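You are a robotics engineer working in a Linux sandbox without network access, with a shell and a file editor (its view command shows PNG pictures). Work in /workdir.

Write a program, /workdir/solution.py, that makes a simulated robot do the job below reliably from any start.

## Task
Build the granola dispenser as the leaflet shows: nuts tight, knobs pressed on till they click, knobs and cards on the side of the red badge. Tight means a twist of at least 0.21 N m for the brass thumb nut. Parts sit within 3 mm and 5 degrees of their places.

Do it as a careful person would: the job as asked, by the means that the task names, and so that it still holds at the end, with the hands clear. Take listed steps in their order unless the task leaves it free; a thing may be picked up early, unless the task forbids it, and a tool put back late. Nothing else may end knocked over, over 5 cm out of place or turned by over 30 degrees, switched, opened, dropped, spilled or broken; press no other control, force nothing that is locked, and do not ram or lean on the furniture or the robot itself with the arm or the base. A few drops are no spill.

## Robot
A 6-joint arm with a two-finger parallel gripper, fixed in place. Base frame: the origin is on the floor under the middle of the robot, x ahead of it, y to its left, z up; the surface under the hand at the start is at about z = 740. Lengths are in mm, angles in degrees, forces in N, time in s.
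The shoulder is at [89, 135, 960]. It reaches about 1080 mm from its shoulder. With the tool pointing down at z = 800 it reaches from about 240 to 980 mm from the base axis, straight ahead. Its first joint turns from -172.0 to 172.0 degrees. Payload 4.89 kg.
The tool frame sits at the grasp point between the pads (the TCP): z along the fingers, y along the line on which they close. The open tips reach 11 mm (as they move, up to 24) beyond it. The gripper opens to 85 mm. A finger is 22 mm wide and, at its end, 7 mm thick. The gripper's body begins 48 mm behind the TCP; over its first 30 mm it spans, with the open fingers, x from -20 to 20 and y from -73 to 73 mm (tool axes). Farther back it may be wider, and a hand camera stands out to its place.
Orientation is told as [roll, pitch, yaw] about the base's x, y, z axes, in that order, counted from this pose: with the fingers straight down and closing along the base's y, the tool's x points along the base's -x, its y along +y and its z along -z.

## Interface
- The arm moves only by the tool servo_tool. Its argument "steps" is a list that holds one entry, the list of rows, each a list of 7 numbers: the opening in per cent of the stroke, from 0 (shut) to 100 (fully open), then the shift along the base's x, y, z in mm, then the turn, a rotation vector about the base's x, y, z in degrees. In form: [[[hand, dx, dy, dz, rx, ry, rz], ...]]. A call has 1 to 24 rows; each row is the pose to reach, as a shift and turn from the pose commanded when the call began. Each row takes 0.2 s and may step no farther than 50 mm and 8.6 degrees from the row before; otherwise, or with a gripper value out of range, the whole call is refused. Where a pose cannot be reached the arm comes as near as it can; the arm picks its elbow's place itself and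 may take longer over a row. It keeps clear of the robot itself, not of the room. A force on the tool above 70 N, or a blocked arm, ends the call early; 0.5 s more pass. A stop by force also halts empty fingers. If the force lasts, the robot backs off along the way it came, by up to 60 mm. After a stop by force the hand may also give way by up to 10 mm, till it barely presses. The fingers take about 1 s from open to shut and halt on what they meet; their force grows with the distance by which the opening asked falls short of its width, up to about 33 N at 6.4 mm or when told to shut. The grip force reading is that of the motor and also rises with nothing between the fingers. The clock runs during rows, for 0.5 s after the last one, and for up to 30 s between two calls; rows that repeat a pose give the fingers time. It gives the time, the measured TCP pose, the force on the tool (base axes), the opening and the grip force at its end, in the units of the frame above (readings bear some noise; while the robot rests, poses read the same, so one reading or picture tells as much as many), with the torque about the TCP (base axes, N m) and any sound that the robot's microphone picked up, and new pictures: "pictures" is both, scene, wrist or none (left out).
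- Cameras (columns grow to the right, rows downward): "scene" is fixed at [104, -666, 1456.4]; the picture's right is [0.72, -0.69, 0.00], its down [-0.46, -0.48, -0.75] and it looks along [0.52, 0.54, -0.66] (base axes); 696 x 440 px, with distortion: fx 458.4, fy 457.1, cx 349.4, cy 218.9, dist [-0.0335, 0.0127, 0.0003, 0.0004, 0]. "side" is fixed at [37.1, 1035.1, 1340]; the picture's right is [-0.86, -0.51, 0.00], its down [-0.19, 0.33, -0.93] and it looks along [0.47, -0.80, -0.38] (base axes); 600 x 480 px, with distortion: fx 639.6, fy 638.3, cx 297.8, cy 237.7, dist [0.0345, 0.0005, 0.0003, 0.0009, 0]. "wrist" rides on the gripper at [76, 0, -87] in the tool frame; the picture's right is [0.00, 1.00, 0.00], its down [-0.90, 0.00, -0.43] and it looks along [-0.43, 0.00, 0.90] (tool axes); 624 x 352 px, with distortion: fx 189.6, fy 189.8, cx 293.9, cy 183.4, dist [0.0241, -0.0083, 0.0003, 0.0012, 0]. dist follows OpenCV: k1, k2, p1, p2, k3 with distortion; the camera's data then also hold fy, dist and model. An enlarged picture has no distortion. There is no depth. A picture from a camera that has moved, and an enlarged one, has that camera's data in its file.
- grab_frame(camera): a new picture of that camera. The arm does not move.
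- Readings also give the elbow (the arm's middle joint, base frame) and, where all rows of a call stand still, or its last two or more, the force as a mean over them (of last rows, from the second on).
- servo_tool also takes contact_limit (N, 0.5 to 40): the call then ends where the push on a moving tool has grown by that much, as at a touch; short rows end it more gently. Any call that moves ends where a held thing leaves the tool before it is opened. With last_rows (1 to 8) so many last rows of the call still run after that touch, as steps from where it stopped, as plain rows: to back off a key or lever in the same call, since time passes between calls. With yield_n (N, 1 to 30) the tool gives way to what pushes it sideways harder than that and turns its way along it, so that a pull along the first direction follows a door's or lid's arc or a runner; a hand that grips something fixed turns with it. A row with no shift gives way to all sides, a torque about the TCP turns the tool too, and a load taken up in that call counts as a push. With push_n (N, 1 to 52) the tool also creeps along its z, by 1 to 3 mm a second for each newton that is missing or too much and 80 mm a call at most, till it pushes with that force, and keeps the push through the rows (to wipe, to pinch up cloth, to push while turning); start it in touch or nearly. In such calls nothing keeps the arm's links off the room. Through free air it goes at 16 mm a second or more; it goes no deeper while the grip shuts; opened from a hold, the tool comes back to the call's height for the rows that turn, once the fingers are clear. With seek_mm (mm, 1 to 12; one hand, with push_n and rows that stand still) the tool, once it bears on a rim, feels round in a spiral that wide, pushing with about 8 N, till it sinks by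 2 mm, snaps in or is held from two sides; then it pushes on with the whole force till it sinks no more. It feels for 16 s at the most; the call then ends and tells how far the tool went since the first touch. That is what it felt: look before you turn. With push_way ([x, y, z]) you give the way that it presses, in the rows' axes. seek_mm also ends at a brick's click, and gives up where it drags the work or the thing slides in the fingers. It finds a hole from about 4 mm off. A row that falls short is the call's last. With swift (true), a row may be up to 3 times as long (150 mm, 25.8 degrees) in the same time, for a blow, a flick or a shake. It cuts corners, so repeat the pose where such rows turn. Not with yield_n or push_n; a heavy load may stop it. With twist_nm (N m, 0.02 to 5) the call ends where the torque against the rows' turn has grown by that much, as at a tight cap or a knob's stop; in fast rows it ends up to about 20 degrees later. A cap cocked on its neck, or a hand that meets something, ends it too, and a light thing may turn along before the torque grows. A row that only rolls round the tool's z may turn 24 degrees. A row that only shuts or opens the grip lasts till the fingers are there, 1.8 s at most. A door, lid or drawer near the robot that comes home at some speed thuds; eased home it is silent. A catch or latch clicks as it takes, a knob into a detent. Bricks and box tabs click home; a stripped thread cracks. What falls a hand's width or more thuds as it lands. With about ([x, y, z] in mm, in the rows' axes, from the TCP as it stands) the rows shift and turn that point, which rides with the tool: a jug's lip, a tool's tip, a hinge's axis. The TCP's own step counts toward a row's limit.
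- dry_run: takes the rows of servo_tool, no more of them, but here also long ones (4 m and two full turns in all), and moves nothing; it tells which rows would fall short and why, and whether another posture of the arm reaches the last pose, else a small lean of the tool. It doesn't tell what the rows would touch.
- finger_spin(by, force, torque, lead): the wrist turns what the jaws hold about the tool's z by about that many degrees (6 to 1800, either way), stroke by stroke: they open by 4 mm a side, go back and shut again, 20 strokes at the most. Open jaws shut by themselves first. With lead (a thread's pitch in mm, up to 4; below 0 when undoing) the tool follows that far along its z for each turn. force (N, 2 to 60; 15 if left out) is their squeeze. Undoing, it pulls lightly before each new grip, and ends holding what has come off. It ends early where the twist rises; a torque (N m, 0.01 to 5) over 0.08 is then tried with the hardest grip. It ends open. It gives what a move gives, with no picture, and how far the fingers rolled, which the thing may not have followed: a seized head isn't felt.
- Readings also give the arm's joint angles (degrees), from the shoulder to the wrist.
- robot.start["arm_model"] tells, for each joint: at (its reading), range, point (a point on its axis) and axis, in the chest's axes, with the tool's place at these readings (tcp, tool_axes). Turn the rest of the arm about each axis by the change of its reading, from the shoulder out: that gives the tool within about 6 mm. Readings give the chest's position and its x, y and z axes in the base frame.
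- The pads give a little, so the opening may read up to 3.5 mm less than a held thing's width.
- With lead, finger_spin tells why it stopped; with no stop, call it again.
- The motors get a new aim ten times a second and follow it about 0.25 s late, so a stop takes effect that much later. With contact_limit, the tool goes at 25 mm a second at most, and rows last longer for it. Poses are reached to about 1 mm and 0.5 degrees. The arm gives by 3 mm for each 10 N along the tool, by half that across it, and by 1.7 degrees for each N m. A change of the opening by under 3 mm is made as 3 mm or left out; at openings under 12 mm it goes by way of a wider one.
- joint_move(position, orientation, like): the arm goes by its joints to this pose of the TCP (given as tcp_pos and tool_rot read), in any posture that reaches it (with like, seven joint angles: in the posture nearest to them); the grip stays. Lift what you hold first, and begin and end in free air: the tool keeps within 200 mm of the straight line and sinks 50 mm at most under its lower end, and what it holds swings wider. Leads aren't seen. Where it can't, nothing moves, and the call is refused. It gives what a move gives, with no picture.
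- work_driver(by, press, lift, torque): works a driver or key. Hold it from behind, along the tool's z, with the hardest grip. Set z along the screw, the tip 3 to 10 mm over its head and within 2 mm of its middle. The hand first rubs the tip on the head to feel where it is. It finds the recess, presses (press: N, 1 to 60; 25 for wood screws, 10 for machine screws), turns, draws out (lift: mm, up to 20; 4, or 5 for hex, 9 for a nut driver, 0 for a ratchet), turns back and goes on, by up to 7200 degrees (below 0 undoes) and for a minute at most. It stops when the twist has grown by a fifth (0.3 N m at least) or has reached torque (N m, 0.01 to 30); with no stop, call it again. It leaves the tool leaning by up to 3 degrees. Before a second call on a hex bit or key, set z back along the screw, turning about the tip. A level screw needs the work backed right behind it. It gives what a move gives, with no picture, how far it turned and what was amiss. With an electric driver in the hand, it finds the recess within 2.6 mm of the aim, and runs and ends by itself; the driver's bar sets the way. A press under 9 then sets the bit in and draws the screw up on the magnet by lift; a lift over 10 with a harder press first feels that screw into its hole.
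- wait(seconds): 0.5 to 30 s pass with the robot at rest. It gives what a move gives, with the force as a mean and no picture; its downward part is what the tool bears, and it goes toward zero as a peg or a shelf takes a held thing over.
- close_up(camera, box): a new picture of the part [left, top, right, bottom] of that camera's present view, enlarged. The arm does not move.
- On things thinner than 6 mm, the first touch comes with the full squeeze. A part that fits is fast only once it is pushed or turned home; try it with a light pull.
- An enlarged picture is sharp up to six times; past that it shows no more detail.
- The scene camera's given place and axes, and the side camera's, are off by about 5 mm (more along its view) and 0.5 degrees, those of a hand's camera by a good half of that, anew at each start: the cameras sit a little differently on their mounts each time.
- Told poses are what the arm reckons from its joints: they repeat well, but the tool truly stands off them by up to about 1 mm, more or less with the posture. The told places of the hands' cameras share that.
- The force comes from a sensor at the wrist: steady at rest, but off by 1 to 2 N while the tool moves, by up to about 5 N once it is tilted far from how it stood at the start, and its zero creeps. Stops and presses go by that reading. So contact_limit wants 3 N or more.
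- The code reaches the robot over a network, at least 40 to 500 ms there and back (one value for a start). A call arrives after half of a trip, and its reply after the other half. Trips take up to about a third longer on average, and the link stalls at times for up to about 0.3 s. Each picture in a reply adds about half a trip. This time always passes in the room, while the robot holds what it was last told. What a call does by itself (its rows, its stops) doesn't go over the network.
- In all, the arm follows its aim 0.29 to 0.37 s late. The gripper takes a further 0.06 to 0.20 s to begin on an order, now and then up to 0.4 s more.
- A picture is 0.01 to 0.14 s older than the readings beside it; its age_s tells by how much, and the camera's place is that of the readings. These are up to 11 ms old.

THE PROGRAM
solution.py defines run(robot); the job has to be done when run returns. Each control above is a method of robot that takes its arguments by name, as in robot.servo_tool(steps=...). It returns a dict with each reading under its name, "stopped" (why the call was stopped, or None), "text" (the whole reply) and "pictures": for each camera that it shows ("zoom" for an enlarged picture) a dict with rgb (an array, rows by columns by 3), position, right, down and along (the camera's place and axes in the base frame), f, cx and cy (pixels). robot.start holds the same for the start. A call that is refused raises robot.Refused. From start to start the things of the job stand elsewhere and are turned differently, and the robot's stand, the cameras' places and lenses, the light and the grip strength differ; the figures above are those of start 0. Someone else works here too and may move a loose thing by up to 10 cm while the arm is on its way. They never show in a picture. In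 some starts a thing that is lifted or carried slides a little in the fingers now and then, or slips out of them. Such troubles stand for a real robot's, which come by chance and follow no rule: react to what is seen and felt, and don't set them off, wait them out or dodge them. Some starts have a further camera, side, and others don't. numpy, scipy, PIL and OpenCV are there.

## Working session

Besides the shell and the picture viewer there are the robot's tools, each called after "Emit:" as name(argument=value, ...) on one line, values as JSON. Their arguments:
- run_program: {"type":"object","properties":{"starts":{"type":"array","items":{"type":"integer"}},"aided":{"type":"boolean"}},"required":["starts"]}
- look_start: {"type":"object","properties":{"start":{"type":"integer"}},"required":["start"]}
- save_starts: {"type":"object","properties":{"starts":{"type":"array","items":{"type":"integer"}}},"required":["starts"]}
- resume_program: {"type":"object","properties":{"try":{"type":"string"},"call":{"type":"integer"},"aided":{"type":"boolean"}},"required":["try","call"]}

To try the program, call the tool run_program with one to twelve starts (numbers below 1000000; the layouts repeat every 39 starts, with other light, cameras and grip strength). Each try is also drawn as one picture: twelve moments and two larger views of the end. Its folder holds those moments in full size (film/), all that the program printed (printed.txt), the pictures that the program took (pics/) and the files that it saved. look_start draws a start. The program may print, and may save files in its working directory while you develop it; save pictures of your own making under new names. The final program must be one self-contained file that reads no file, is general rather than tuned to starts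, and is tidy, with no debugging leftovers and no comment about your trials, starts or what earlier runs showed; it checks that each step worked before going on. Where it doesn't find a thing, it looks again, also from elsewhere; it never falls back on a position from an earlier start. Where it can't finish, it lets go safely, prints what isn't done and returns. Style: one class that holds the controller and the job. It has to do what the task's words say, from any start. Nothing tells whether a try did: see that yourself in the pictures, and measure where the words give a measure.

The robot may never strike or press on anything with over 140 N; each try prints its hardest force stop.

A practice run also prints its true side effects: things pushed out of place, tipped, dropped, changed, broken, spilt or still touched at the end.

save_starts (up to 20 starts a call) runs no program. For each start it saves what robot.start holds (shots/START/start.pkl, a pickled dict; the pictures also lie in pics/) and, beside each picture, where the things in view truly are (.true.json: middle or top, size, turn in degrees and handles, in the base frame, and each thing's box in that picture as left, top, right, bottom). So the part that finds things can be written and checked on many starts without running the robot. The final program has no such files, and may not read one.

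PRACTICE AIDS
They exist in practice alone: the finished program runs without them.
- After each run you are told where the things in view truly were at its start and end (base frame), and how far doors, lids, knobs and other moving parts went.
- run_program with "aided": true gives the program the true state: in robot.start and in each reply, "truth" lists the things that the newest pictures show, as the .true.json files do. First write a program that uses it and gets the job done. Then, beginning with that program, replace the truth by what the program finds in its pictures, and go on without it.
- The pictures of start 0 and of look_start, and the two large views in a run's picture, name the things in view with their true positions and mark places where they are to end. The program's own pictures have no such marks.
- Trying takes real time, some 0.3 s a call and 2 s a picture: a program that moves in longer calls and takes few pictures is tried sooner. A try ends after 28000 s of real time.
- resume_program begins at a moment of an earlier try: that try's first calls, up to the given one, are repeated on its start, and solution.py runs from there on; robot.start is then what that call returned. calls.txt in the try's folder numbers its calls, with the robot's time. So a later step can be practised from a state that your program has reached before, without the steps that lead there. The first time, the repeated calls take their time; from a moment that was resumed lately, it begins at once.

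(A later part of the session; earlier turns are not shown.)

```bash
cd /workdir/dev && cat find.py
```

```text
from body import *


# ---------------------------------------------------------------- finding things on the table

CELL, LAYER, BINS, RIM = 2.5, 4, 8, 60


def slopes(view):
    """How fast and in which direction the picture changes at each pixel, and what its grain accounts for."""
    grey = view.tone.mean(2, keepdims=True)
    planes = np.dstack([grey, view.tone - grey])
    gx, gy = (cv2.Sobel(planes, -1, *order) / 8 for order in ((1, 0), (0, 1)))
    xx, xy, yy = (gx * gx).sum(2), (gx * gy).sum(2), (gy * gy).sum(2)
    slope = np.sqrt(xx + yy)
    return slope, np.arctan2(2 * xy, xx - yy) / 2, 0.6 + 2.5 * np.percentile(slope, 30)


def edge_rays(view):
    """For each pixel on an edge: its ray, the ray one pixel further along the edge, and how clear the edge is."""
    slope, angle, floor = slopes(view)
    pixels = np.dstack(np.meshgrid(np.arange(view.size[0]), np.arange(view.size[1])))
    across = np.dstack([np.cos(angle), np.sin(angle)])
    keep = (slope > 0.6 * floor) & (slope >= sample(slope, pixels + across)) & (slope >= sample(slope, pixels - across))
    if view.taken is not None:
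        keep &= view.taken == 0
    order = np.argsort(slope[keep])
    slope, pixels, across = slope[keep][order], pixels[keep][order], across[keep][order]
    return rays_of(view, pixels), rays_of(view, pixels + across @ [[0, 1], [-1, 0]]), slope ** 2 / (slope ** 2 + floor ** 2)


def rays_of(view, pixels):
    return np.c_[(pixels - view.c) / view.f, np.ones(len(pixels))] @ view.T[:3, :3].T


def landing(view, rays, height):
    """Where these rays meet the level at that height."""
    return view.T[:2, 3] + rays[:, :2] * (height - view.T[2, 3]) / np.minimum(rays[:, 2:], -0.05)


def edge_layer(views, rays, height, corner, size):
    """A plan of the level at this height: for each direction, how well the views agree on an edge in each cell."""
    total, count = np.zeros((*size, BINS), np.float32), np.zeros(size, np.float32)
    for view, (first, second, strength) in zip(views, rays):
        frame = (landing(view, rays_of(view, np.array([(0, 0), (1, 0), (1, 1), (0, 1)]) * view.size), height) - corner) / CELL
        low, high = (np.clip(end, 0, size).astype(int) for end in (frame.min(0), frame.max(0)))
        if (high - low).min() < 3:
            continue
        seen = cv2.fillConvexPoly(np.zeros(high - low, np.float32), np.int32(frame - low)[:, ::-1].copy(), 1)
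        at = landing(view, first, height)
        along = landing(view, second, height) - at
        cell = np.rint((at - corner) / CELL).astype(int) - low
        keep = ((cell >= 0) & (cell < high - low)).all(1)
        direction = np.arctan2(along[keep, 1], along[keep, 0]) * BINS / np.pi
        marks = np.zeros((*seen.shape, BINS), np.float32)
        for step in (-0.3, 0.3):
            marks[(*cell[keep].T, np.rint(direction + step).astype(int) % BINS)] = strength[keep]
        window = np.s_[low[0]:high[0], low[1]:high[1]]
        total[window] += 0.35 * marks + 0.65 * cv2.dilate(marks, np.ones((3, 3)))
        count[window] += seen
    total /= np.maximum(count, min(len(views), 1.5))[..., None]
    total -= cv2.blur(total.mean(2), (5, 5))[..., None]
    return np.ascontiguousarray((100 * total).astype(np.int16).transpose(2, 0, 1))


def edge_volume(views, corner, size, height):
    """The plans of all levels up to this height, with a rim round them, by direction, level and cell."""
    rays = [edge_rays(view) for view in views]
    return np.stack([edge_layer(views, rays, corner[2] + z, corner[:2] - RIM * CELL, np.add(size, 2 * RIM))
                     for z in np.arange(0, height + LAYER, LAYER)], 1)


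def template(s):
    """Points (x, y, z, direction) on the shape's more or less level edges as seen from above."""
    pieces = visible_pieces(s, Z * 3000, length=6)
    pieces = pieces[abs(unit(pieces[:, 1] - pieces[:, 0])[:, 2]) < 0.55]
    pieces = pieces[np.linspace(0, len(pieces) - 1, min(len(pieces), 72)).astype(int)]
    along = pieces[:, 1] - pieces[:, 0]
    return np.c_[pieces.mean(1), np.arctan2(along[:, 1], along[:, 0])]


def candidates(s, period, volume, corner, allowed, count):
    """The scores and poses, on the allowed levels and cells, at which the plans best show this shape."""
    points, (levels, *size) = template(s), allowed.shape
    radius = np.linalg.norm(points[:, :2], axis=1).max()
    yaws = np.arange(0, period or 1, np.degrees(1.3 * CELL / radius))
    best, which = np.zeros(allowed.shape, np.int16), np.zeros(allowed.shape, np.int16)
    for index, yaw in enumerate(yaws):
        total = np.zeros_like(best)
        steps = np.rint(apply(pose(yaw=yaw), points[:, :3]) / (CELL, CELL, LAYER)).astype(int) + (RIM, RIM, 0)
        for (i, j, k), direction in zip(steps.tolist(), np.rint((points[:, 3] + np.radians(yaw)) * BINS / np.pi).astype(int) % BINS):
            total += volume[direction, k:k + levels, i:i + size[0], j:j + size[1]]
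        which[total > best] = index
        np.maximum(best, total, out=best)
    level, best = (allowed * best).argmax(0), np.float32((allowed * best).max(0) / 100 / len(points))
    peaks = np.argwhere((best == cv2.dilate(best, np.ones((9, 9)))) & (best > 0.15))
    return [(best[i, j], pose(*corner + (CELL * i, CELL * j, LAYER * level[i, j]), yaws[which[level[i, j], i, j]]))
            for i, j in peaks[np.argsort(-best[tuple(peaks.T)])[:count]]]


def tint_of(rgb):
    """Colours as logarithms: brightness, red over green and green over blue."""
    return np.log(np.asarray(rgb, np.float32) + 8) @ np.array([[1 / 3, 1, 0], [1 / 3, -1, 1], [1 / 3, 0, -1]], np.float32)


def bare_masks(views):
    """For each view, where it shows bare table: wide smooth stretches of the commonest light colour."""
    tints = [tint_of(cv2.blur(view.rgb, (5, 5))) for view in views]
    some = np.vstack([tint[::8, ::8].reshape(-1, 3) for tint in tints])
    table = np.median(some[some[:, 0] >= np.percentile(some[:, 0], 55)], axis=0)
    masks = []
    for view, tint in zip(views, tints):
        slope, _, floor = slopes(view)
        plain = (slope < floor) & ((abs(tint - table)[..., 1:].max(2) < 0.1) | (view.rgb.max(2) > 250))
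        _, label, stats, _ = cv2.connectedComponentsWithStats(cv2.erode(np.uint8(plain), np.ones((3, 3))), connectivity=4)
        masks.append(cv2.dilate(np.uint8((label > 0) & (stats[label, cv2.CC_STAT_AREA] > 5000)), np.ones((5, 5))))
    return masks


def showing(views, point, count=4):
    """The nearest views that have this point in them."""
    seeing = [view for view in views if inside(view, project(view, point), 10)]
    return sorted(seeing, key=lambda view: np.linalg.norm(view.T[:3, 3] - point))[:count]


def tints_at(points, views):
    """The colours that the views show at these points, against the light parts of each picture."""
    found = [np.zeros((0, 3))]
    for view in views if len(points) else ():
        pixels = project(view, points)
        all_over = tint_of(view.rgb[::12, ::12].reshape(-1, 3))
        table = np.median(all_over[all_over[:, 0] >= np.percentile(all_over[:, 0], 70)], axis=0)
        found.append((tint_of(sample(view.rgb, pixels)) - table)[inside(view, pixels)])
    return np.vstack(found)


def colour_share(colour, points, views):
    tints = tints_at(points, views)
    return ((tints > colour[0]) & (tints < colour[1])).all(1).sum() / max(len(tints), 1)


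def pocket_merit(T, views):
    """How much the front of a hopper in this pose looks like its pocket, which is beige."""
    points = [(x, y, 76) for x in range(-28, 29, 8) for y in (-52, -50, -48)] + [(x, -50, z) for x in (-29.5, 29.5) for z in (82, 90, 97)]
    warmth = tints_at(apply(T, points), views)[:, 1:].sum(1)
    return np.clip(warmth, -0.05, 0.15).sum() / max(len(warmth), 20) + 0.1 * fit(pocket_shape(), T, views, 1.0, (1,))[1]


def facing(name, T, views):
    """T turned so that the badge, the orange card or the pocket is in front, and how well the colours suit it."""
    if name == 'hopper':
        T = max((T @ pose(yaw=yaw) for yaw in FOUR), key=lambda T: pocket_merit(T, views))
    options = [T, T @ pose(yaw=180)] if name in ('stand', 'holder') else [T]
    shares = [max(colour_share(colour, apply(T, points), views) for colour, points in KIT[name][1]) for T in options]
    return options[np.argmax(shares)], max(shares)


def examine(name, T, views):
    """A candidate's pose, refined, and its merit; the merit is 0 if its colours or edges are wrong."""
    views = showing(views, apply(T, Z * KINDS[name].boxes[0][3] / 2))
    if facing(name, T, views)[1] < 0.15:
        return T, 0.0
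    T, score = fit(KINDS[name].shape, T, views, 4, FLAT if KINDS[name].period else (0, 1), 4)
    T, share = facing(name, T, views)
    return T, (score + 0.2 * share) * (score > 0.25 and share > 0.25)


def overlap(one, other):
    return gaps(moved_balls(one.T, part_balls(one.kind)), boxes_of([other])).min() < -4 or \
        np.linalg.norm(one.T[:3, 3] - other.T[:3, 3]) < 22


def detect(views, wanted, corner, allowed):
    """Finds up to so many standing things of each wanted kind on the allowed cells."""
    volume, options = edge_volume(views, corner, allowed.shape, STUD_TOP), []
    for name, count in wanted.items():
        for score, T in candidates(KINDS[name].shape, KINDS[name].period, volume, corner, allowed[None], count + 20):
            T, merit = examine(name, T, views)
            if merit and score + merit > 0.68:
                options.append(thing_of(name, T, merit=score + merit))
    found = []
    for thing in sorted(options, key=lambda thing: -thing.merit):
        if sum(other.kind == thing.kind for other in found) < wanted[thing.kind] and \
                not any(overlap(thing, other) or overlap(other, thing) for other in found):
            found.append(thing)
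    return found


def discount(view, known):
    """Tells the view what these things hide, and which of its edges are theirs."""
    view.blockers = np.concatenate([apply(view.hand, view.fingers)] + [apply(t.T, t.shape.faces) for t in known])
    view.taken = np.zeros(view.size[::-1], np.uint8)
    for thing in known:
        ends = project(view, visible_pieces(placed(thing.shape, thing.T), view.T[:3, 3], view.blockers))
        width = 3 * view.f[0] / np.linalg.norm(view.T[:3, 3] - thing.T[:3, 3])
        cv2.polylines(view.taken, list(np.int32(np.rint(ends))), False, 1, int(2 + width))
    return view


def colour_on(thing, T, views):
    """The share of the thing's colour on what the views show of it in this pose."""
    skin, faces = apply(T, skin_of(thing.shape)), apply(T, thing.shape.faces)
    return np.mean([colour_share(thing.colour, skin[~hidden(skin, view.T[:3, 3], np.concatenate([faces, view.blockers]))], [view])
                    for view in views])


def lying(thing, views, corner, allowed, floor, hunches=()):
    """The poses, standing or fallen, in which the views may show this thing, the likeliest first."""
    form, period, options, found = thing.shape, KINDS[thing.kind].period, [], []
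    lies = [(laid(form, tilt, spin), 360 if tilt % 180 else min(period, 90))
            for tilt in (range(0, 181, 15) if KINDS[thing.kind].pinches else (0,)) for spin in range(0, period or 1, 90)]
    height = max(corners_of(form, lie)[:, 2].max() for lie, _ in lies) + LAYER * len(allowed)
    volume = edge_volume(views, corner, allowed.shape[1:], height)
    for lie, turns in lies:
        options += [(score + 0.1 * (lie[2, 2] > 0.99), T @ lie)
                    for score, T in candidates(placed(form, lie), turns, volume, corner, allowed, 4)]
    for T in [*hunches] + [T for _, T in sorted(options, key=lambda option: -option[0])]:
        seeing = showing(views, middle_of(form, T))
        if len(found) < 24 and seeing and colour_on(thing, T, seeing) > 0.12:
            T, share = fit_lying(form, fit_lying(form, T, seeing, 4, FLAT, 5)[0], seeing, 3, range(6), 5)
            colour, sunk = colour_on(thing, T, seeing), max(0, floor - 1.5 - corners_of(form, T)[:, 2].min())
            found.append(Record(T=T, share=share, colour=colour, merit=proof(form, T, seeing) * min(1, 2 * colour) / (1 + sunk / 4)))
    return sorted(found, key=lambda option: -option.merit)


def print_amount(T, views):
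    """How much print the views show where a card in this pose has its headline."""
    x, z = np.meshgrid(np.arange(-21, 21, 0.6), np.arange(34, 47, 0.6))
    patches = [sample(view.tone, project(view, apply(T, np.dstack([x, 0 * x + 1.4 * np.sign((view.T - T)[:3, 3] @ T[:3, 1]), z]))))
               for view in views]
    return sum(abs(patch - cv2.blur(patch, (7, 7))).mean() for patch in patches)


def right_way_up(name, T, views, floor):
    """Of the poses that have the same outline as T, the true or the most upright one; exact if it stands on the floor."""
    if name == 'card':          # on its edge it can only have slid back into a slot
        T = max((T @ turn(Y * a, Z * 26) for a in FOUR), key=lambda T: T[2, 2] if abs(T[2, 1]) < 0.2 else
                print_amount(T, views) - print_amount(T @ turn(Y * 180, Z * 26), views))
    if name == 'wheel':
        T = max((T @ turn(Y * a, Z * AXLE_HEIGHT) for a in range(360)), key=lambda T: T[2, 2])
    if name == 'bridge':
        T = max((T @ turn(X * a, Z * 5) for a in TWO), key=lambda T: T[2, 2])
    if tilt_of(T) < 5 and abs(T[2, 3] - floor) < 2.5:
        T = pose(*T[:2, 3], floor, yaw_of(T))
    return facing(name, T, views)[0] if name in KIT and tilt_of(T) < 12 else T


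def plan_points(corner, size, z=0.0):
    return corner + np.dstack([*np.meshgrid(*(CELL * np.arange(n) for n in size), indexing='ij'), np.full(size, z)])


def seen_bare(views, masks, points):
    """Through which of these points some view sees bare table."""
    bare = np.zeros(points.shape[:-1], bool)
    for view, mask in zip(views, masks):
        pixels = project(view, points)
        bare |= inside(view, pixels) & (sample(mask, pixels) > 0)
    return bare


def table_top(bare):
    """The cells within the outline of the widest bare stretch."""
    _, label, stats, _ = cv2.connectedComponentsWithStats(np.uint8(bare))
    widest = label == 1 + np.argmax(stats[1:, cv2.CC_STAT_AREA])
    return cv2.fillConvexPoly(np.zeros(bare.shape, np.uint8), cv2.convexHull(cv2.findNonZero(np.uint8(widest))), 1) > 0


def grown(cells, margin):
    return cv2.dilate(np.uint8(cells), np.ones((1 + 2 * round(margin / CELL),) * 2)) > 0


def find_leaflet(free, corner, near):
    """The leaflet on its easel, which faces this point, told by its foot: taken cells with free ones before and beside them."""
    offsets = plan_points(np.array([-250, -250, 0]), (201, 201))[::2, ::2]
    cells, found = plan_points(corner, free.shape)[::2, ::2], []
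    for yaw in range(360):
        x, y = apply(pose(yaw=-yaw), offsets).transpose(2, 0, 1)[:2]
        under, before = (abs(x) < 208) & (abs(y - 24) < 20), (abs(x) < 208) & (abs(y + 6) < 10)
        beside = (abs(abs(x) - 226) < 14) & (abs(y - 24) < 20)
        kernel = before / before.sum() + beside / beside.sum() / 2 - 1.5 * under / under.sum()
        allowed = (np.linalg.norm(cells - near, axis=2) < 450) & ((cells - near) @ pose(yaw=yaw)[:3, 1] > 0)
        score = cv2.filter2D(np.float32(free[::2, ::2]), -1, kernel, borderType=cv2.BORDER_REPLICATE) * allowed
        found.append((score.max(), pose(*cells.reshape(-1, 3)[score.argmax()], yaw)))
    score, T = max(found, key=lambda item: item[0])
    log('leaflet', round(score, 2), fmt(T))  # dev
    return [thing_of('easel', T), thing_of('leaflet', T @ pose(0, 12, 4) @ turn(X * 60))] if score > 0.6 else []


def covered(things, corner, size, margin, above=-np.inf):
    """The cells that lie under these things (what of them reaches above that height) or within the margin of them."""
    cover = np.zeros(size, np.uint8)
    for thing in things:
        for hx, hy, foot, top, x, y in thing.boxes:
            box = apply(thing.T, list(itertools.product((x - hx, x + hx), (y - hy, y + hy), (foot, top))))
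            if box[:, 2].max() > above:
                cv2.fillConvexPoly(cover, cv2.convexHull(np.int32(np.rint((box - corner) / CELL))[:, 1::-1].copy()), 1)
    return grown(cover, margin)


def strangers(views, masks, unexplained, corner):
    """Boxes round whatever else stands on the table, as high as the views leave room for."""
    _, label, stats, _ = cv2.connectedComponentsWithStats(cv2.morphologyEx(np.uint8(unexplained), cv2.MORPH_OPEN, np.ones((9, 9))))
    found = []
    for index in range(1, len(stats)):
        points = corner + CELL * np.pad(np.argwhere(label == index), ((0, 0), (0, 1)))
        columns = points[::1 + len(points) // 400] + np.arange(10, 290, 20)[:, None, None] * Z
        heights = 10 + 20 * np.cumprod(~seen_bare(views, masks, columns), axis=0).sum(0)
        (x, y), size, yaw = cv2.minAreaRect(np.float32(points[:, :2]))
        found.append(thing_of('stranger', pose(x, y, corner[2], yaw), boxes=[(size[0] / 2, size[1] / 2, 0, np.percentile(heights, 75), 0, 0)]))
    return found
```

```bash
cd /workdir/dev && cat parts.py body.py
```

```text
from geo import *


# ---------------------------------------------------------------- the kit
# A part's frame has its origin in the middle of its foot, z up and -y toward the badge's side.

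PLATE_TOP, POST_TOP, STUD_TOP, STUD_X, BAY_X = 10.0, 98.0, 118.0, 115.0, 52.2
AXLE_HEIGHT, SPINDLE_END, KNOB_DEPTH, WHEEL_PLAY = 19.2, 54.2, 11.2, 4.4
PITCH, NUT_TRAVEL, HOPPER_TOP = 1.25, 7.6, 104.1
SLOTS = pose(0, -22, 5), pose(0, 22, 5)
UPRIGHT = 10.0                  # a part that is tilted by more than this has fallen over


def stud_shape():
    return join(block((-9.7, 9.7), (-14.2, 14.2), (PLATE_TOP, 97.6), (1,), 2),
                lathe([(3.8, POST_TOP), (3.8, 109), (3.8, 117), (2.9, STUD_TOP), (0, STUD_TOP)], (2, 3), (1,), 10))


def stand_shape():
    post = placed(join(stud_shape(), lines(*[[(x, y, 14), (x, y, 95)] for x in (-9.7, 9.7) for y in (-14.4, 14.4)])), pose(STUD_X))
    rails = [block((-81, 81), (y * 31.4, y * 34.6), (PLATE_TOP, 12), (1,), 2) for y in (-1, 1)]
    badge = block((-50, 50), (-57.6, -40.6), (PLATE_TOP, 10.2), (1,))
    return join(block((-129, 129), (-59.4, 59.4), (0, 9.6), (1,), 4), both(post), badge, *rails)


def bridge_shape():
    window = placed(square([(24, 0), (24, 10)], (0, 1), trim=1), pose(BAY_X))
    hole = placed(lathe([(4.8, 0), (4.8, 10)], (1,), sides=10), pose(STUD_X))
    top = [[(a, b, 9.9), (c, b, 9.9), (c, d, 9.9), (a, d, 9.9)]
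           for a, b, c, d in ((0, -24, 28, 24), (76.4, -24, 128, 24), (0, 24, 128, 36), (0, -36, 128, -24))]
    return join(square([(36, 0), (36, 10)], (1,), 92, 1), both(join(window, hole, shape(faces=top))))


def housing_shape():
    out, inn, top, slot = 28.7, 25.0, 61.0, 4.45
    walls, edges = [block((inn, out), (-out, out), (7.1, top))], [[(r, 1 - r, top), (r, r - 1, top)] for r in (out, inn)]
    for y in (-1, 1):
        walls += [block((9, out), (y * inn, y * out), (7.1, top)), block((slot, out), (y * inn, y * out), (7.1, 53.6))]
        edges.append([(out, y * out, 11), (out, y * out, top - 1)])
        for r in (out, inn):
            edges += [[(9.5, y * r, top), (r - 1, y * r, top)], [(slot, y * r, 29.6), (slot, y * r, 52.6)],
                      [(9, y * r, top), (slot, y * r, 53.6)], [(0, y * r, 28.6), (4, y * r, 28.6)]]
    foot = square([(21, 0), (24.1, 0), (24.1, 7.1), (out, 7.1), (out, 28.6), (inn, 28.6), (inn, 10.5), (21, 10.5), (21, 0)],
                  (0, 1, 3, 7))
    return join(both(join(*walls, lines(*edges))), foot)


def wheel_shape(whole=True):
    """The wheel, or only what is the same however it is turned on its axle: collar, spindle and what the blades hide."""
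    blade = join(block((3, 20.9), (-1.1, 1.1), (-22.2, 22.2)),
                 lines(*[[(20.9, y, -21), (20.9, y, 21)] for y in (-1.1, 1.1)],
                       *[[(8, y, z), (20, y, z)] for y in (-1.1, 1.1) for z in (-22.2, 22.2)]))
    rest = [lathe([(0, -33), (4, -33), (4, -22.2), (4, 22.2), (4, 31)], (1,), (1, 3), 12)]
    rest += [placed(blade, pose(yaw=60 * i)) for i in range(6)]
    spindle = lathe([(4, 31), (8, 31), (8, 43), (4, 43), (4, SPINDLE_END - 0.8), (3.2, SPINDLE_END), (0, SPINDLE_END)],
                    (1, 2, 5), (1, 3), 12)
    return placed(join(spindle, *(rest if whole else [block((-21, 21), (-5, -4), (-22, 22))])), pose(z=AXLE_HEIGHT) @ turn(X * 90))


def pocket_shape():
    cheek = join(block((28.2, 30.7), (-53.6, -46), (73, 98), (1,), 0.3),
                 lines([(30.7, -53.6, 74), (30.7, -53.6, 97)], [(28.2, -53.6, 77), (28.2, -53.6, 97)],
                       [(0, -53.6, 73), (30, -53.6, 73)], [(0, -53.6, 76), (27, -53.6, 76)]))
    return join(both(cheek), block((-30.7, 30.7), (-53.6, -46), (73, 76)))


def hopper_shape(clear=True):
    """The hopper; if clear, its walls hide nothing."""
    glass = square([(16.7, 0), (19.7, 0), (19.7, 13.4), (46, 38.3), (46, HOPPER_TOP), (42.9, HOPPER_TOP), (42.9, 38.3)],
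                   range(7), trim=5, ribs=(1, 2, 3))
    return join(shape(glass.edges) if clear else glass, pocket_shape())


def rim_shape():
    """The top of a hopper, which shows best once the machine is under it."""
    return join(shape(square([(46, HOPPER_TOP), (42.9, HOPPER_TOP)], (0, 1), trim=5).edges), pocket_shape())


def card_shape():
    return join(block((-26.2, 26.2), (-1.4, 1.4), (0, 52), (0, 1)),
                both(lines(*[[(26.2, y, 2), (26.2, y, 50)] for y in (-1.4, 1.4)])))


def holder_shape(slots=SLOTS):
    return join(block((-33.8, 33.8), (-35.6, 35.6), (0, 22), (0, 1)), *[placed(card_shape(), slot) for slot in slots])


def grip(width, low, opening, yaws, x=0.0, y=0.0, cost=0.0):
    """A way to hold a part: its width there, the height of the finger tips and the hand's turns over (x, y)."""
    return [Record(width=width, low=low, opening=opening, T=pose(x, y, 0, yaw), cost=cost) for yaw in yaws]


def wall_grips(width, low, opening, out, sides):
    """Ways to pinch the walls on these sides, which stand so far out from the middle."""
    return [way for side in sides for way in grip(width, low, opening, (side, side + 180), *apply(pose(yaw=side), Y * out)[:2])]


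def pinch(width, middle, opening, yaws, aside=7, cost=0.0, margin=2.0):
    """Ways to hold a part round this point however it lies, with the point up to aside mm off the middle of the pads."""
    return [Record(width=width, opening=opening, T=pose(*middle, yaw), aside=aside, cost=cost, margin=margin) for yaw in yaws]


def wall_pinches(width, height, opening, out, sides, along=(0,), cost=0.0, margin=2.0):
    return [way for side in sides for x in along
            for way in pinch(width, apply(pose(yaw=side), (x, out, height)), opening, (side, side + 180), 7, cost + abs(x) / 10, margin)]


def kind(form, boxes, period=360, grips=(), depth=0.0, pinches=()):
    """boxes (half x, half y, foot, top, middle x, middle y) enclose the part; it looks the same after a turn by
    period (0: after any); depth is how far it slides into its seat. Grips are for building it in, pinches for
    setting it upright or aside."""
    return Record(shape=form, boxes=[tuple(b) + (0, 0)[len(b) - 4:] for b in boxes], period=period, grips=grips,
                  depth=depth, pinches=pinches)


FOUR, TWO, ROUND = (0, 90, 180, 270), (0, 180), range(0, 360, 15)
KINDS = {
    'stand': kind(stand_shape(), [(130, 60, 0, 13)] + [(10, 15, 0, STUD_TOP, x, 0) for x in (-STUD_X, STUD_X)]),
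    'stud': kind(stud_shape(), [(4, 4, POST_TOP, STUD_TOP)], 0),
    'leaflet': kind(None, [(217, 148.5, -3, 11, 0, 148.5)]),
    'easel': kind(None, [(215, 110, 0, 15, 0, 112), (215, 60, 0, 110, 0, 155), (215, 32, 0, 195, 0, 155)]),
    'catcher': kind(square([(28.9, 2.8), (28.9, 16.9), (25.9, 16.9), (25.9, 4.5), (0, 4.5)], range(3), 73.5, 5),
                    [(102.5, 29, 0, 17)], 180,
                    [g for x in (-15, 0, 15) for g in grip(58, 6.5, 74, TWO, x, cost=abs(x) / 5)], 107,
                    [p for x in (0, -30, 30) for p in pinch(58, (x, 0, 10), 74, TWO)] + wall_pinches(3, 12, 20, 27.4, TWO, cost=10)),
    'bridge': kind(bridge_shape(), [(128, 36, 0, 10)], 180, grip(72, 1.8, 85, TWO), 20,
                   [p for x in (0, -30, 30) for p in pinch(72, (x, 0, 5), 85, TWO)] + pinch(56.4, Z * 5, 68, (90, 270), cost=2)),
    'nut': kind(lathe([(4.2, 0), (6, 0), (6, 5.7), (13.85, 5.7), (13.85, 17.3), (4.2, 17.3), (4.2, 0)], range(6), (1, 3), 16),
                [(13, 13, 0, 17.5)], 0, grip(28, 6, 42, ROUND), 2.4, pinch(28, Z * 11.5, 40, ROUND)),
    'chute': kind(square([(16.8, 0), (23.7, 11.5), (23.7, 22.4), (29, 22.4), (29, 36.3), (25.9, 36.3), (24.9, 35.1),
                          (24.9, 26.4), (19.9, 26.4), (19.9, 11.5), (15.2, 0)], (0, 1, 3, 4, 5, 6, 7, 8, 10), ribs=(0, 1, 3)),
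                  [(29, 29, 0, 36.3)], 90, grip(58, 24.5, 72, FOUR), 22.4,
                  pinch(58, Z * 29.4, 72, FOUR) + wall_pinches(4, 33, 22, 27, FOUR, (0, -7, 7), 12)),
    'housing': kind(housing_shape(), [(28.7, 28.7, 0, 61)], 180, grip(57.4, 42, 72, TWO) + grip(57.4, 38, 72, (90, 270)), 7.1,
                    pinch(57.4, Z * 42, 72, FOUR) + pinch(57.4, Z * 24, 72, FOUR)
                    + wall_pinches(3.7, 57, 22, 26.8, (90, 270), (0, -7, 7), 12) + wall_pinches(3.7, 57, 22, 26.8, TWO, (-13, 13), 14)),
    'wheel': kind(wheel_shape(), [(21, 22.5, 0, 38.4), (8, 44, 11, 27.5, 0, -11)], 360,
                  grip(16, 10, 30, (90, 270), y=-45.5), 50, pinch(16, (0, -39, AXLE_HEIGHT), 30, (90, 270)) + pinch(44.4, Z * 38, 54, TWO, cost=6)),
    'knob': kind(lathe([(4.2, 12), (4.2, 0), (17, 0), (17, 18.2), (15, 20.3), (0, 20.3)], (1, 2, 3, 4), (2,), 16),
                 [(16, 16, 0, 20.3)], 0, grip(34.5, 2, 48, ROUND), KNOB_DEPTH, pinch(34.5, Z * 9.5, 46, ROUND)),
    'seal': kind(square([(24.2, 0), (24.2, 6.3), (29, 6.3), (29, 15.2), (21.8, 15.2), (20.6, 13.9), (20.6, 0), (24.2, 0)], (0, 2, 3, 5, 6)),
                 [(29, 29, 0, 15.2)], 90, grip(58, 7.5, 72, FOUR), 6.3,
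                 pinch(58, Z * 10.7, 70, FOUR) + wall_pinches(8, 10, 24, 25, FOUR, (0, -7, 7), 10)),
    'hopper': kind(hopper_shape(), [(46, 46, 25, 104), (24, 24, 0, 25), (31, 4, 73, 98, 0, -50)], 360,
                   wall_grips(3, 80, 26, 44.5, (0, 90, 270)), 13.4,
                   wall_pinches(3, 92, 24, 44.5, (0, 90, 270), (0, -22, 22)) + pinch(39.4, Z * 6, 54, FOUR, 10)),
    'card': kind(card_shape(), [(26.5, 1.5, 0, 52)], 360, grip(3, 34, 20, TWO), 29,
                 pinch(3, Z * 42, 20, TWO) + pinch(52.4, Z * 42, 58, (90, 270), 11)),
    'holder': kind(holder_shape(), [(34, 36, 0, 22)]),
    'lid': kind(join(square([(0, 7.1), (38.4, 7.1), (38.4, 0), (41.4, 0), (41.4, 7.1), (45.4, 7.1), (45.4, 10.3), (0, 10.3)],
                            (2, 3, 5, 6), trim=5),
                     lathe([(11.9, 10.3), (11.9, 27.3), (10, 29.5), (0, 29.5)], (0, 1, 2), (0,), 16)),
                [(45.5, 45.5, 0, 10.4), (11, 11, 10, 29.5)], 90, grip(23.8, 12.5, 40, ROUND), 7.1,
                pinch(23.8, Z * 22, 40, ROUND) + wall_pinches(3, 0, 16, 39.9, FOUR, cost=10, margin=0.2)),
}


def thing_of(name, T, **more):
    """A thing in the room. If it is doubtful it has to be looked for, first in its likely poses; a card in the holder has a slot."""
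    known = dict(shape=KINDS[name].shape, boxes=KINDS[name].boxes) if name in KINDS else dict(shape=None)
    state = dict(colour=SKINS.get(name), built=False, doubtful=False, parked=False, likely=(), slot=None, side=0)
    return Record(kind=name, T=T, **known | state | more)


def spots(x, y, z):
    return [(a * x, b * y, z) for a in (-1, 1) for b in (-1, 1)]


# Colours are bounds on brightness, red over green and green over blue, as logarithms against the table's.
DARK, PALE = ((-9, -0.2, -0.2), (-0.45, 0.2, 0.2)), ((-0.4, -0.13, -0.13), (9, 0.13, 0.13))
RED, ORANGE = ((-9, 0.3, -0.2), (0.1, 9, 0.25)), ((-9, 0.2, 0.2), (0.2, 9, 9))
BRASS, WOOD = ((-9, -0.1, 0.2), (9, 0.45, 9)), ((-0.9, 0.08, 0.1), (0.1, 0.45, 0.5))
GREEN, TEAL = ((-9, -9, 0.2), (0.2, -0.15, 9)), ((-9, -9, -0.25), (0.2, -0.15, 0.2))
GREY = (-1.4, -0.2, -0.2), (9, 0.2, 0.2)

# How many of each kind there are, and the colours that it shows at which of its points.
KIT = {
    'stand': (1, [(RED, [(x, -49, 10.2) for x in (-42, -34, 34, 42)])]),
    'catcher': (1, [(DARK, spots(50, 10, 4.5))]),
    'bridge': (1, [(WOOD, spots(90, 20, 10))]),
    'nut': (2, [(BRASS, spots(6.4, 6.4, 17.3))]),
    'chute': (2, [(DARK, spots(22.4, 10, 26.4) + spots(10, 22.4, 26.4))]),
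    'housing': (2, [(PALE, spots(26.8, 15, 61) + spots(17, 26.8, 61))]),
    'wheel': (2, [(ORANGE, spots(9, 12, 22))]),
    'knob': (2, [(DARK, spots(7, 7, 20.3))]),
    'seal': (2, [(GREEN, spots(25.4, 12, 15.2) + spots(12, 25.4, 15.2))]),
    'hopper': (2, [(PALE, spots(30, 30, 30))]),
    'holder': (1, [(colour, apply(slot, spots(20, 0.7, 52) + spots(22, 0, 48))) for colour, slot in zip((ORANGE, TEAL), SLOTS)]),
    'lid': (2, [(DARK, spots(28, 28, 10.3))]),
}
SKINS = {name: looks[0][0] for name, (_, looks) in KIT.items()} | dict(stand=GREY, housing=GREY, holder=GREY)

# The leaflet's steps: the part, its side as seen from the badge (-1 left, 1 right), what it goes on, and where on that.
STEPS = [('catcher', 0, 'stand', pose(z=11)), ('bridge', 0, 'stand', pose(z=POST_TOP))] + [
    (name, side, on, pose(side * x) @ place) for name, on, x, place in (
        ('nut', 'stud', 0, pose(z=STUD_TOP - 2.4)),
        ('chute', 'bridge', BAY_X, pose(z=-12.4)),
        ('housing', 'chute', 0, pose(z=28.9)),
        ('wheel', 'housing', 0, pose(z=32.6 - AXLE_HEIGHT)),
        ('knob', 'wheel', 0, pose(0, KNOB_DEPTH - SPINDLE_END, AXLE_HEIGHT) @ turn(X * 90)),
        ('seal', 'housing', 0, pose(z=54.7)),
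        ('hopper', 'seal', 0, pose(z=1.8)),
        ('card', 'hopper', 0, pose(0, -48.3, 76)),
        ('lid', 'hopper', 0, pose(z=97))) for side in (-1, 1)]
from parts import *


# ---------------------------------------------------------------- the arm and the hand
# The hand's frame sits at the TCP with z against the fingers, y along their closing and the camera toward -x.

def tip_reach(width):
    """How far the finger tips reach beyond the TCP at this opening."""
    return min(np.sqrt(57 ** 2 - (width / 2 - 5.6) ** 2) - 32.5, 24.2)


@functools.lru_cache(16)
def hand_balls(width):
    """Balls (x, y, z, radius with margin) round the hand; the first 24 are the pads."""
    tip, half = -tip_reach(width), width / 2
    knuckle = 54 + width * 0.11
    pads = [(x, s * (half + y), tip + z, 0.5) for s in (-1, 1) for x in (-11, 0, 11) for y, z in ((0, 0), (7, 0), (12, 8), (0, 14))]
    rest = [(x, s * y, z, r) for s in (-1, 1) for x in (-5, 5) for y, z, r in (
        (half + 7, tip + 18, 8), (half + 7, tip + 30, 9), (half + 17, tip + 46, 13), (half / 2 + 5, tip + 58, 15),
        ((half + 17 + knuckle) / 2, (tip + 108) / 2, 15), (knuckle, 66, 16), (knuckle - 6, 84, 16))]
    rest += [(0, y, 68, 24) for y in (-14, 14)] + [(0, 0, z, 43) for z in (112, 145)]
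    rest += [(-80, 0, 98, 25), (-55, 0, 114, 14), (43, 0, 90, 23), (43, 0, 110, 23)]
    return np.array(pads + rest, float)


def hand_faces(width):
    """Faces of the fingers, which hide things from the hand's camera."""
    tip, half = -tip_reach(width), width / 2
    blocks = [block(xs, (s * ys[0], s * ys[1]), zs) for s in (-1, 1) for xs, ys, zs in (
        ((-12, 12), (half - 1, half + 8), (tip - 1, tip + 8)), ((-12, 12), (half - 1, half + 15), (tip + 6, 60)),
        ((-12, 12), (half + 10, half + 38), (tip + 42, 80)), ((-20, 20), (max(half - 13, 0), half + 12), (42, 80)))]
    return join(*blocks, block((-20, 20), (-73, 73), (53, 80))).faces


def arm_of(model, chest):
    """The arm's lengths and limits from the robot's own model of it."""
    point, axis = np.array(model['point']), np.array(model['axis'])
    side = axis[1]
    flat = point - np.outer((point - point[0]) @ side, side)
    return Record(root=point[0] + chest, upper=np.linalg.norm(flat[3] - flat[1]), fore=np.linalg.norm(flat[4] - flat[3]),
                  aside=(point[6] - point[0]) @ side, fore_aside=(point[4] - point[0]) @ side,
                  wrist=(point[5] - point[6]) @ axis[5], hand=(model['tcp'] - point[5]) @ axis[6],
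                  limits=np.array(model['range'])[[0, 1, 3, 4, 5, 6]])


def posture(arm, hand):
    """Joint angles and balls round the links for this pose of the hand (elbow up), or None if out of reach."""
    up = hand[:3, 2]
    centre = hand[:3, 3] + arm.hand * up - arm.root
    far = np.hypot(*centre[:2])
    if far < arm.aside + 120:
        return None
    heading = np.arctan2(centre[1], centre[0]) - np.arcsin(arm.aside / far)
    out, side = np.array([np.cos(heading), np.sin(heading), 0]), np.array([-np.sin(heading), np.cos(heading), 0])
    link = unit(np.cross(side, up))
    wrist = centre - arm.wrist * link - arm.aside * side
    cosine = (wrist @ wrist - arm.upper ** 2 - arm.fore ** 2) / (2 * arm.upper * arm.fore)
    if abs(cosine) > 0.975:
        return None
    bend = np.arccos(cosine)
    lean = np.arctan2(wrist @ out, wrist[2]) - np.arctan2(arm.fore * np.sin(bend), arm.upper + arm.fore * cosine)
    joints = np.degrees([heading, lean, bend, lean + bend + np.arctan2(link[2], link @ out), np.arccos(-side @ up),
                         -np.arctan2(-hand[:3, 1] @ link, hand[:3, 0] @ link)])
    if (joints < arm.limits[:, 0] + 5).any() or (joints > arm.limits[:, 1] - 5).any() or abs(joints[4] - 90) > 62:
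        return None
    elbow = arm.upper * (np.sin(lean) * out + np.cos(lean) * Z)
    fore = arm.fore_aside * side
    links = ((arm.aside * side + elbow / 3, arm.aside * side + elbow, 52), (arm.aside * side + elbow, elbow + fore, 64),
             (elbow + fore, wrist + fore, 54),
             (wrist + fore - 15 * side, wrist + arm.aside * side, 54), (centre - (arm.wrist + 15) * link, centre, 54),
             (centre + 15 * up, centre - 80 * up, 50))
    balls = [np.linspace((*a + arm.root, r), (*b + arm.root, r), 2 + int(np.linalg.norm(b - a) / 25)) for a, b, r in links]
    return Record(joints=joints, balls=np.vstack(balls))


def drawn_in(arm, hand, most=60):
    """This pose or, if it is out of reach, the next one toward the robot that isn't."""
    inward = unit((arm.root - hand[:3, 3]) * (1, 1, 0))
    return next((T for back in range(0, most + 1, 6) for T in [shift(inward * back) @ hand] if posture(arm, T)), hand)


def moved_balls(T, balls):
    return np.c_[apply(T, balls[:, :3]), balls[:, 3]]


@functools.cache
def part_balls(name):
    """Points over the faces of the boxes round a part."""
    points = []
    for hx, hy, foot, top, x, y in KINDS[name].boxes:
        axes = [np.linspace(a, b, 2 + int((b - a) / 22)) for a, b in ((x - hx, x + hx), (y - hy, y + hy), (foot, top))]
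        points += itertools.product(*axes)
    return np.c_[points, np.zeros(len(points))]


@functools.cache
def surface_of(name):
    """Points close together all over a part."""
    grids = []
    for a, b, c, d in (hopper_shape(clear=False) if name == 'hopper' else KINDS[name].shape).faces:
        along, across = (2 + int(np.linalg.norm(corner - a) / 5) for corner in (b, d))
        grids.append(np.linspace(np.linspace(a, b, along), np.linspace(d, c, along), across).reshape(-1, 3))
    return np.vstack(grids)


def round_about(point, radius):
    return point + radius * np.vstack([np.eye(3), -np.eye(3)])


def points_of(thing):
    return apply(thing.T, part_balls(thing.kind)[:, :3])


def boxes_of(things):
    """The boxes round these things, as inverse poses and half sizes."""
    found = [(inverse(thing.T @ pose(x, y, (foot + top) / 2)), (hx, hy, (top - foot) / 2))
             for thing in things for hx, hy, foot, top, x, y in thing.boxes]
    return np.array([T for T, _ in found]), np.array([half for _, half in found])


def gaps(balls, boxes):
    """Each ball's distance from the nearest box."""
    frames, halves = boxes
    beyond = abs(balls[:, :3] @ frames[:, :3, :3].transpose(0, 2, 1) + frames[:, None, :3, 3]) - halves[:, None]
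    return (np.linalg.norm(np.maximum(beyond, 0), axis=2) + np.minimum(beyond.max(2), 0)).min(0) - balls[:, 3]


def lean_and_yaw(T):
    """The orientation as a turn about the vertical followed by a lean."""
    axis = np.cross(Z, T[:3, 2])
    lean = unit(axis) * np.degrees(np.arctan2(np.linalg.norm(axis), T[2, 2]))
    return lean, yaw_of(turn(-lean) @ T)


def coordinates(T):
    """A pose as six numbers that can be blended: place, lean about x and y, yaw."""
    lean, yaw = lean_and_yaw(T)
    return np.r_[T[:3, 3], lean[:2], yaw]


def pose_at(c):
    return shift(c[:3]) @ turn(np.r_[c[3:5], 0]) @ pose(yaw=c[5])


def eased(a, b, step):
    """Coordinates from a to b, gathering speed and losing it again, at most about step mm apart."""
    size = max(np.linalg.norm(b[:3] - a[:3]) / step, (np.linalg.norm(b[3:5] - a[3:5]) + abs(b[5] - a[5])) / 7)
    count = max(1, int(np.ceil(size + min(2, 1.5 * size))))
    speed = np.minimum(np.minimum(np.arange(count), np.arange(count)[::-1]) + 1, 3)
    return [a + (b - a) * share for share in np.cumsum(speed) / speed.sum()]


def hand_on(way, lean):
    """The hand's pose in a part's frame when it holds it this way, leaning about its closing line."""
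    a = np.radians(lean)
    aside = -np.sign(lean) * 11 * np.cos(a) * min(1, abs(lean) / 35)
    return way.T @ pose(aside, 0, way.low + 11 * abs(np.sin(a))) @ turn(Y * lean) @ pose(z=tip_reach(way.width))


def hold_of(part, way, grasp, meet, come, cost, hover=None):
    """A hold: grasp and meet are the hand's poses in the part's frame once the fingers are shut and before that.

    The hand comes from the direction come; it looks from hover mm off, and is clear of the part at near."""
    pads = apply(part.T @ meet, hand_balls(way.width)[:24, :3])
    near = (points_of(part) @ come).max() - (pads @ come).min() + 8
    return Record(way=way, grasp=grasp, meet=meet, come=come, near=near, hover=hover or near + 50, cost=way.cost + cost)


def standing_holds(part, leans):
    """The holds on a standing part, the first of these leans being the best."""
    return [hold_of(part, way, grasp, grasp, Z, min(0.4 * abs(lean - leans[0]), 20), max(60, 125 - way.low))
            for lean in leans for way in KINDS[part.kind].grips for grasp in [hand_on(way, lean)]]


def fingers_fit(name, way, grasp, width):
    """Whether the hand can come straight to this pose and shut to that width without meeting the part."""
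    x, y, z = apply(inverse(grasp), surface_of(name)).T
    behind = z + tip_reach(way.width) + way.margin
    fingers = (abs(x) < 11 + 2 * way.margin) & (abs(y) > width / 2 + 1.5) & (abs(y) < way.opening / 2 + 10 + 0.6 * behind) & (behind > 0)
    return not (fingers | (abs(x) < 24) & (z > 40)).any()


def lying_holds(part):
    """The holds on a part however it lies; the fingers close along a more or less level line.

    To reach farther, a standing wall may be met askew, so that the fingers turn the part as they shut."""
    holds = []
    for way in KINDS[part.kind].pinches:
        x, y, z = (part.T @ way.T)[2, :3]
        wall = way.width < 10 and tilt_of(part.T) < UPRIGHT
        for lean, inset, aside in itertools.product(range(-60, 61, 15), (10, 4, 0.5), (0, -way.aside, way.aside)):
            grasp = way.T @ turn(Y * (np.degrees(np.arctan2(x, z)) + lean)) @ pose(aside, 0, tip_reach(way.width) - inset)
            if abs(y) < 0.5 and fingers_fit(part.kind, way, grasp, way.width):
                for skew in (0, 12, -12, 24, -24) if wall and abs(lean) > 40 else (0,):
                    meet = turn(Z * skew, way.T[:3, 3]) @ grasp
                    cost = 25 * abs(y) + abs(lean) / 10 + 5 / inset + abs(aside) / 3 + abs(skew) / 2
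                    if not skew or fingers_fit(part.kind, way, meet, way.opening - 7):
                        holds.append(hold_of(part, way, grasp, meet, (part.T @ meet)[:3, 2], cost))
    return holds


def touches(arm, point):
    """Poses of the shut hand, upright or leaning, whose lowest edge is on this point."""
    tips, inward = np.array(spots(11, 7, -tip_reach(0))), np.degrees(np.arctan2(*(arm.root - point)[1::-1]))
    for lean, toward, yaw in itertools.product((0, 15, 30, 45, 60), range(10, 360, 30), TWO):
        hand = pose(yaw=inward + toward) @ turn(Y * lean) @ pose(yaw=yaw)
        corners = apply(hand, tips)
        yield shift(point - corners[corners[:, 2] < corners[:, 2].min() + 1].mean(0)) @ hand


def seats(part, home, grasp):
    """The poses that are as good as home for the part when it is held so, each with a cost."""
    if part.kind == 'knob':
        upright = max(range(0, 360, 2), key=lambda yaw: (home @ pose(yaw=yaw) @ grasp)[2, 2])
        return [(home @ pose(yaw=upright + yaw), 0) for yaw in (0, 20, -20, 40, -40)]
    period = 180 if part.kind == 'card' and part.slot is None else KINDS[part.kind].period or 30
    return [(home @ pose(yaw=yaw), 0) for yaw in range(0, 360, period)]


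def parkings(part, places, hold):
    """The poses in which this hold can set the part down on these places, each with a cost.

    A knob is best laid on its side, as it goes on level; all else is best upright."""
    for off, tilt in sorted((abs(abs(tilt) - 90 * (part.kind == 'knob')), tilt) for tilt in range(-165, 181, 15)):
        lie = laid(KINDS[part.kind].shape, tilt, -90 - yaw_of(hold.way.T))
        hand = lie @ hold.grasp
        if hand[2, 2] > 0.45 and apply(hand, hand_balls(hold.way.width)[:24, :3])[:, 2].min() > 0.6:
            for (rank, place), yaw in itertools.product(enumerate(places), range(0, 360, 45)):
                yield pose(*place, yaw) @ lie, off / 2 + 15 * (off > 80) + rank


def settle_in(part, home):
    """Notes that the part is built in, where a wheel may turn on its axle and a hopper may rock on its seal."""
    part.T, part.built = home @ pose(z=-NUT_TRAVEL * (part.kind == 'nut')), True
    part.shape = {'wheel': wheel_shape(whole=False), 'hopper': rim_shape()}.get(part.kind, part.shape)


def in_place(part, home):
    """Whether the part is in that pose, or in one that is as good."""
    off, period = inverse(home) @ part.T, KINDS[part.kind].period
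    turned = abs(wrap(yaw_of(off), 180 if part.kind == 'card' else period)) if period else 0
    return np.linalg.norm(middle_of(part.shape, off) - middle_of(part.shape)) < 2.5 and max(tilt_of(off), turned) < 3.5
```

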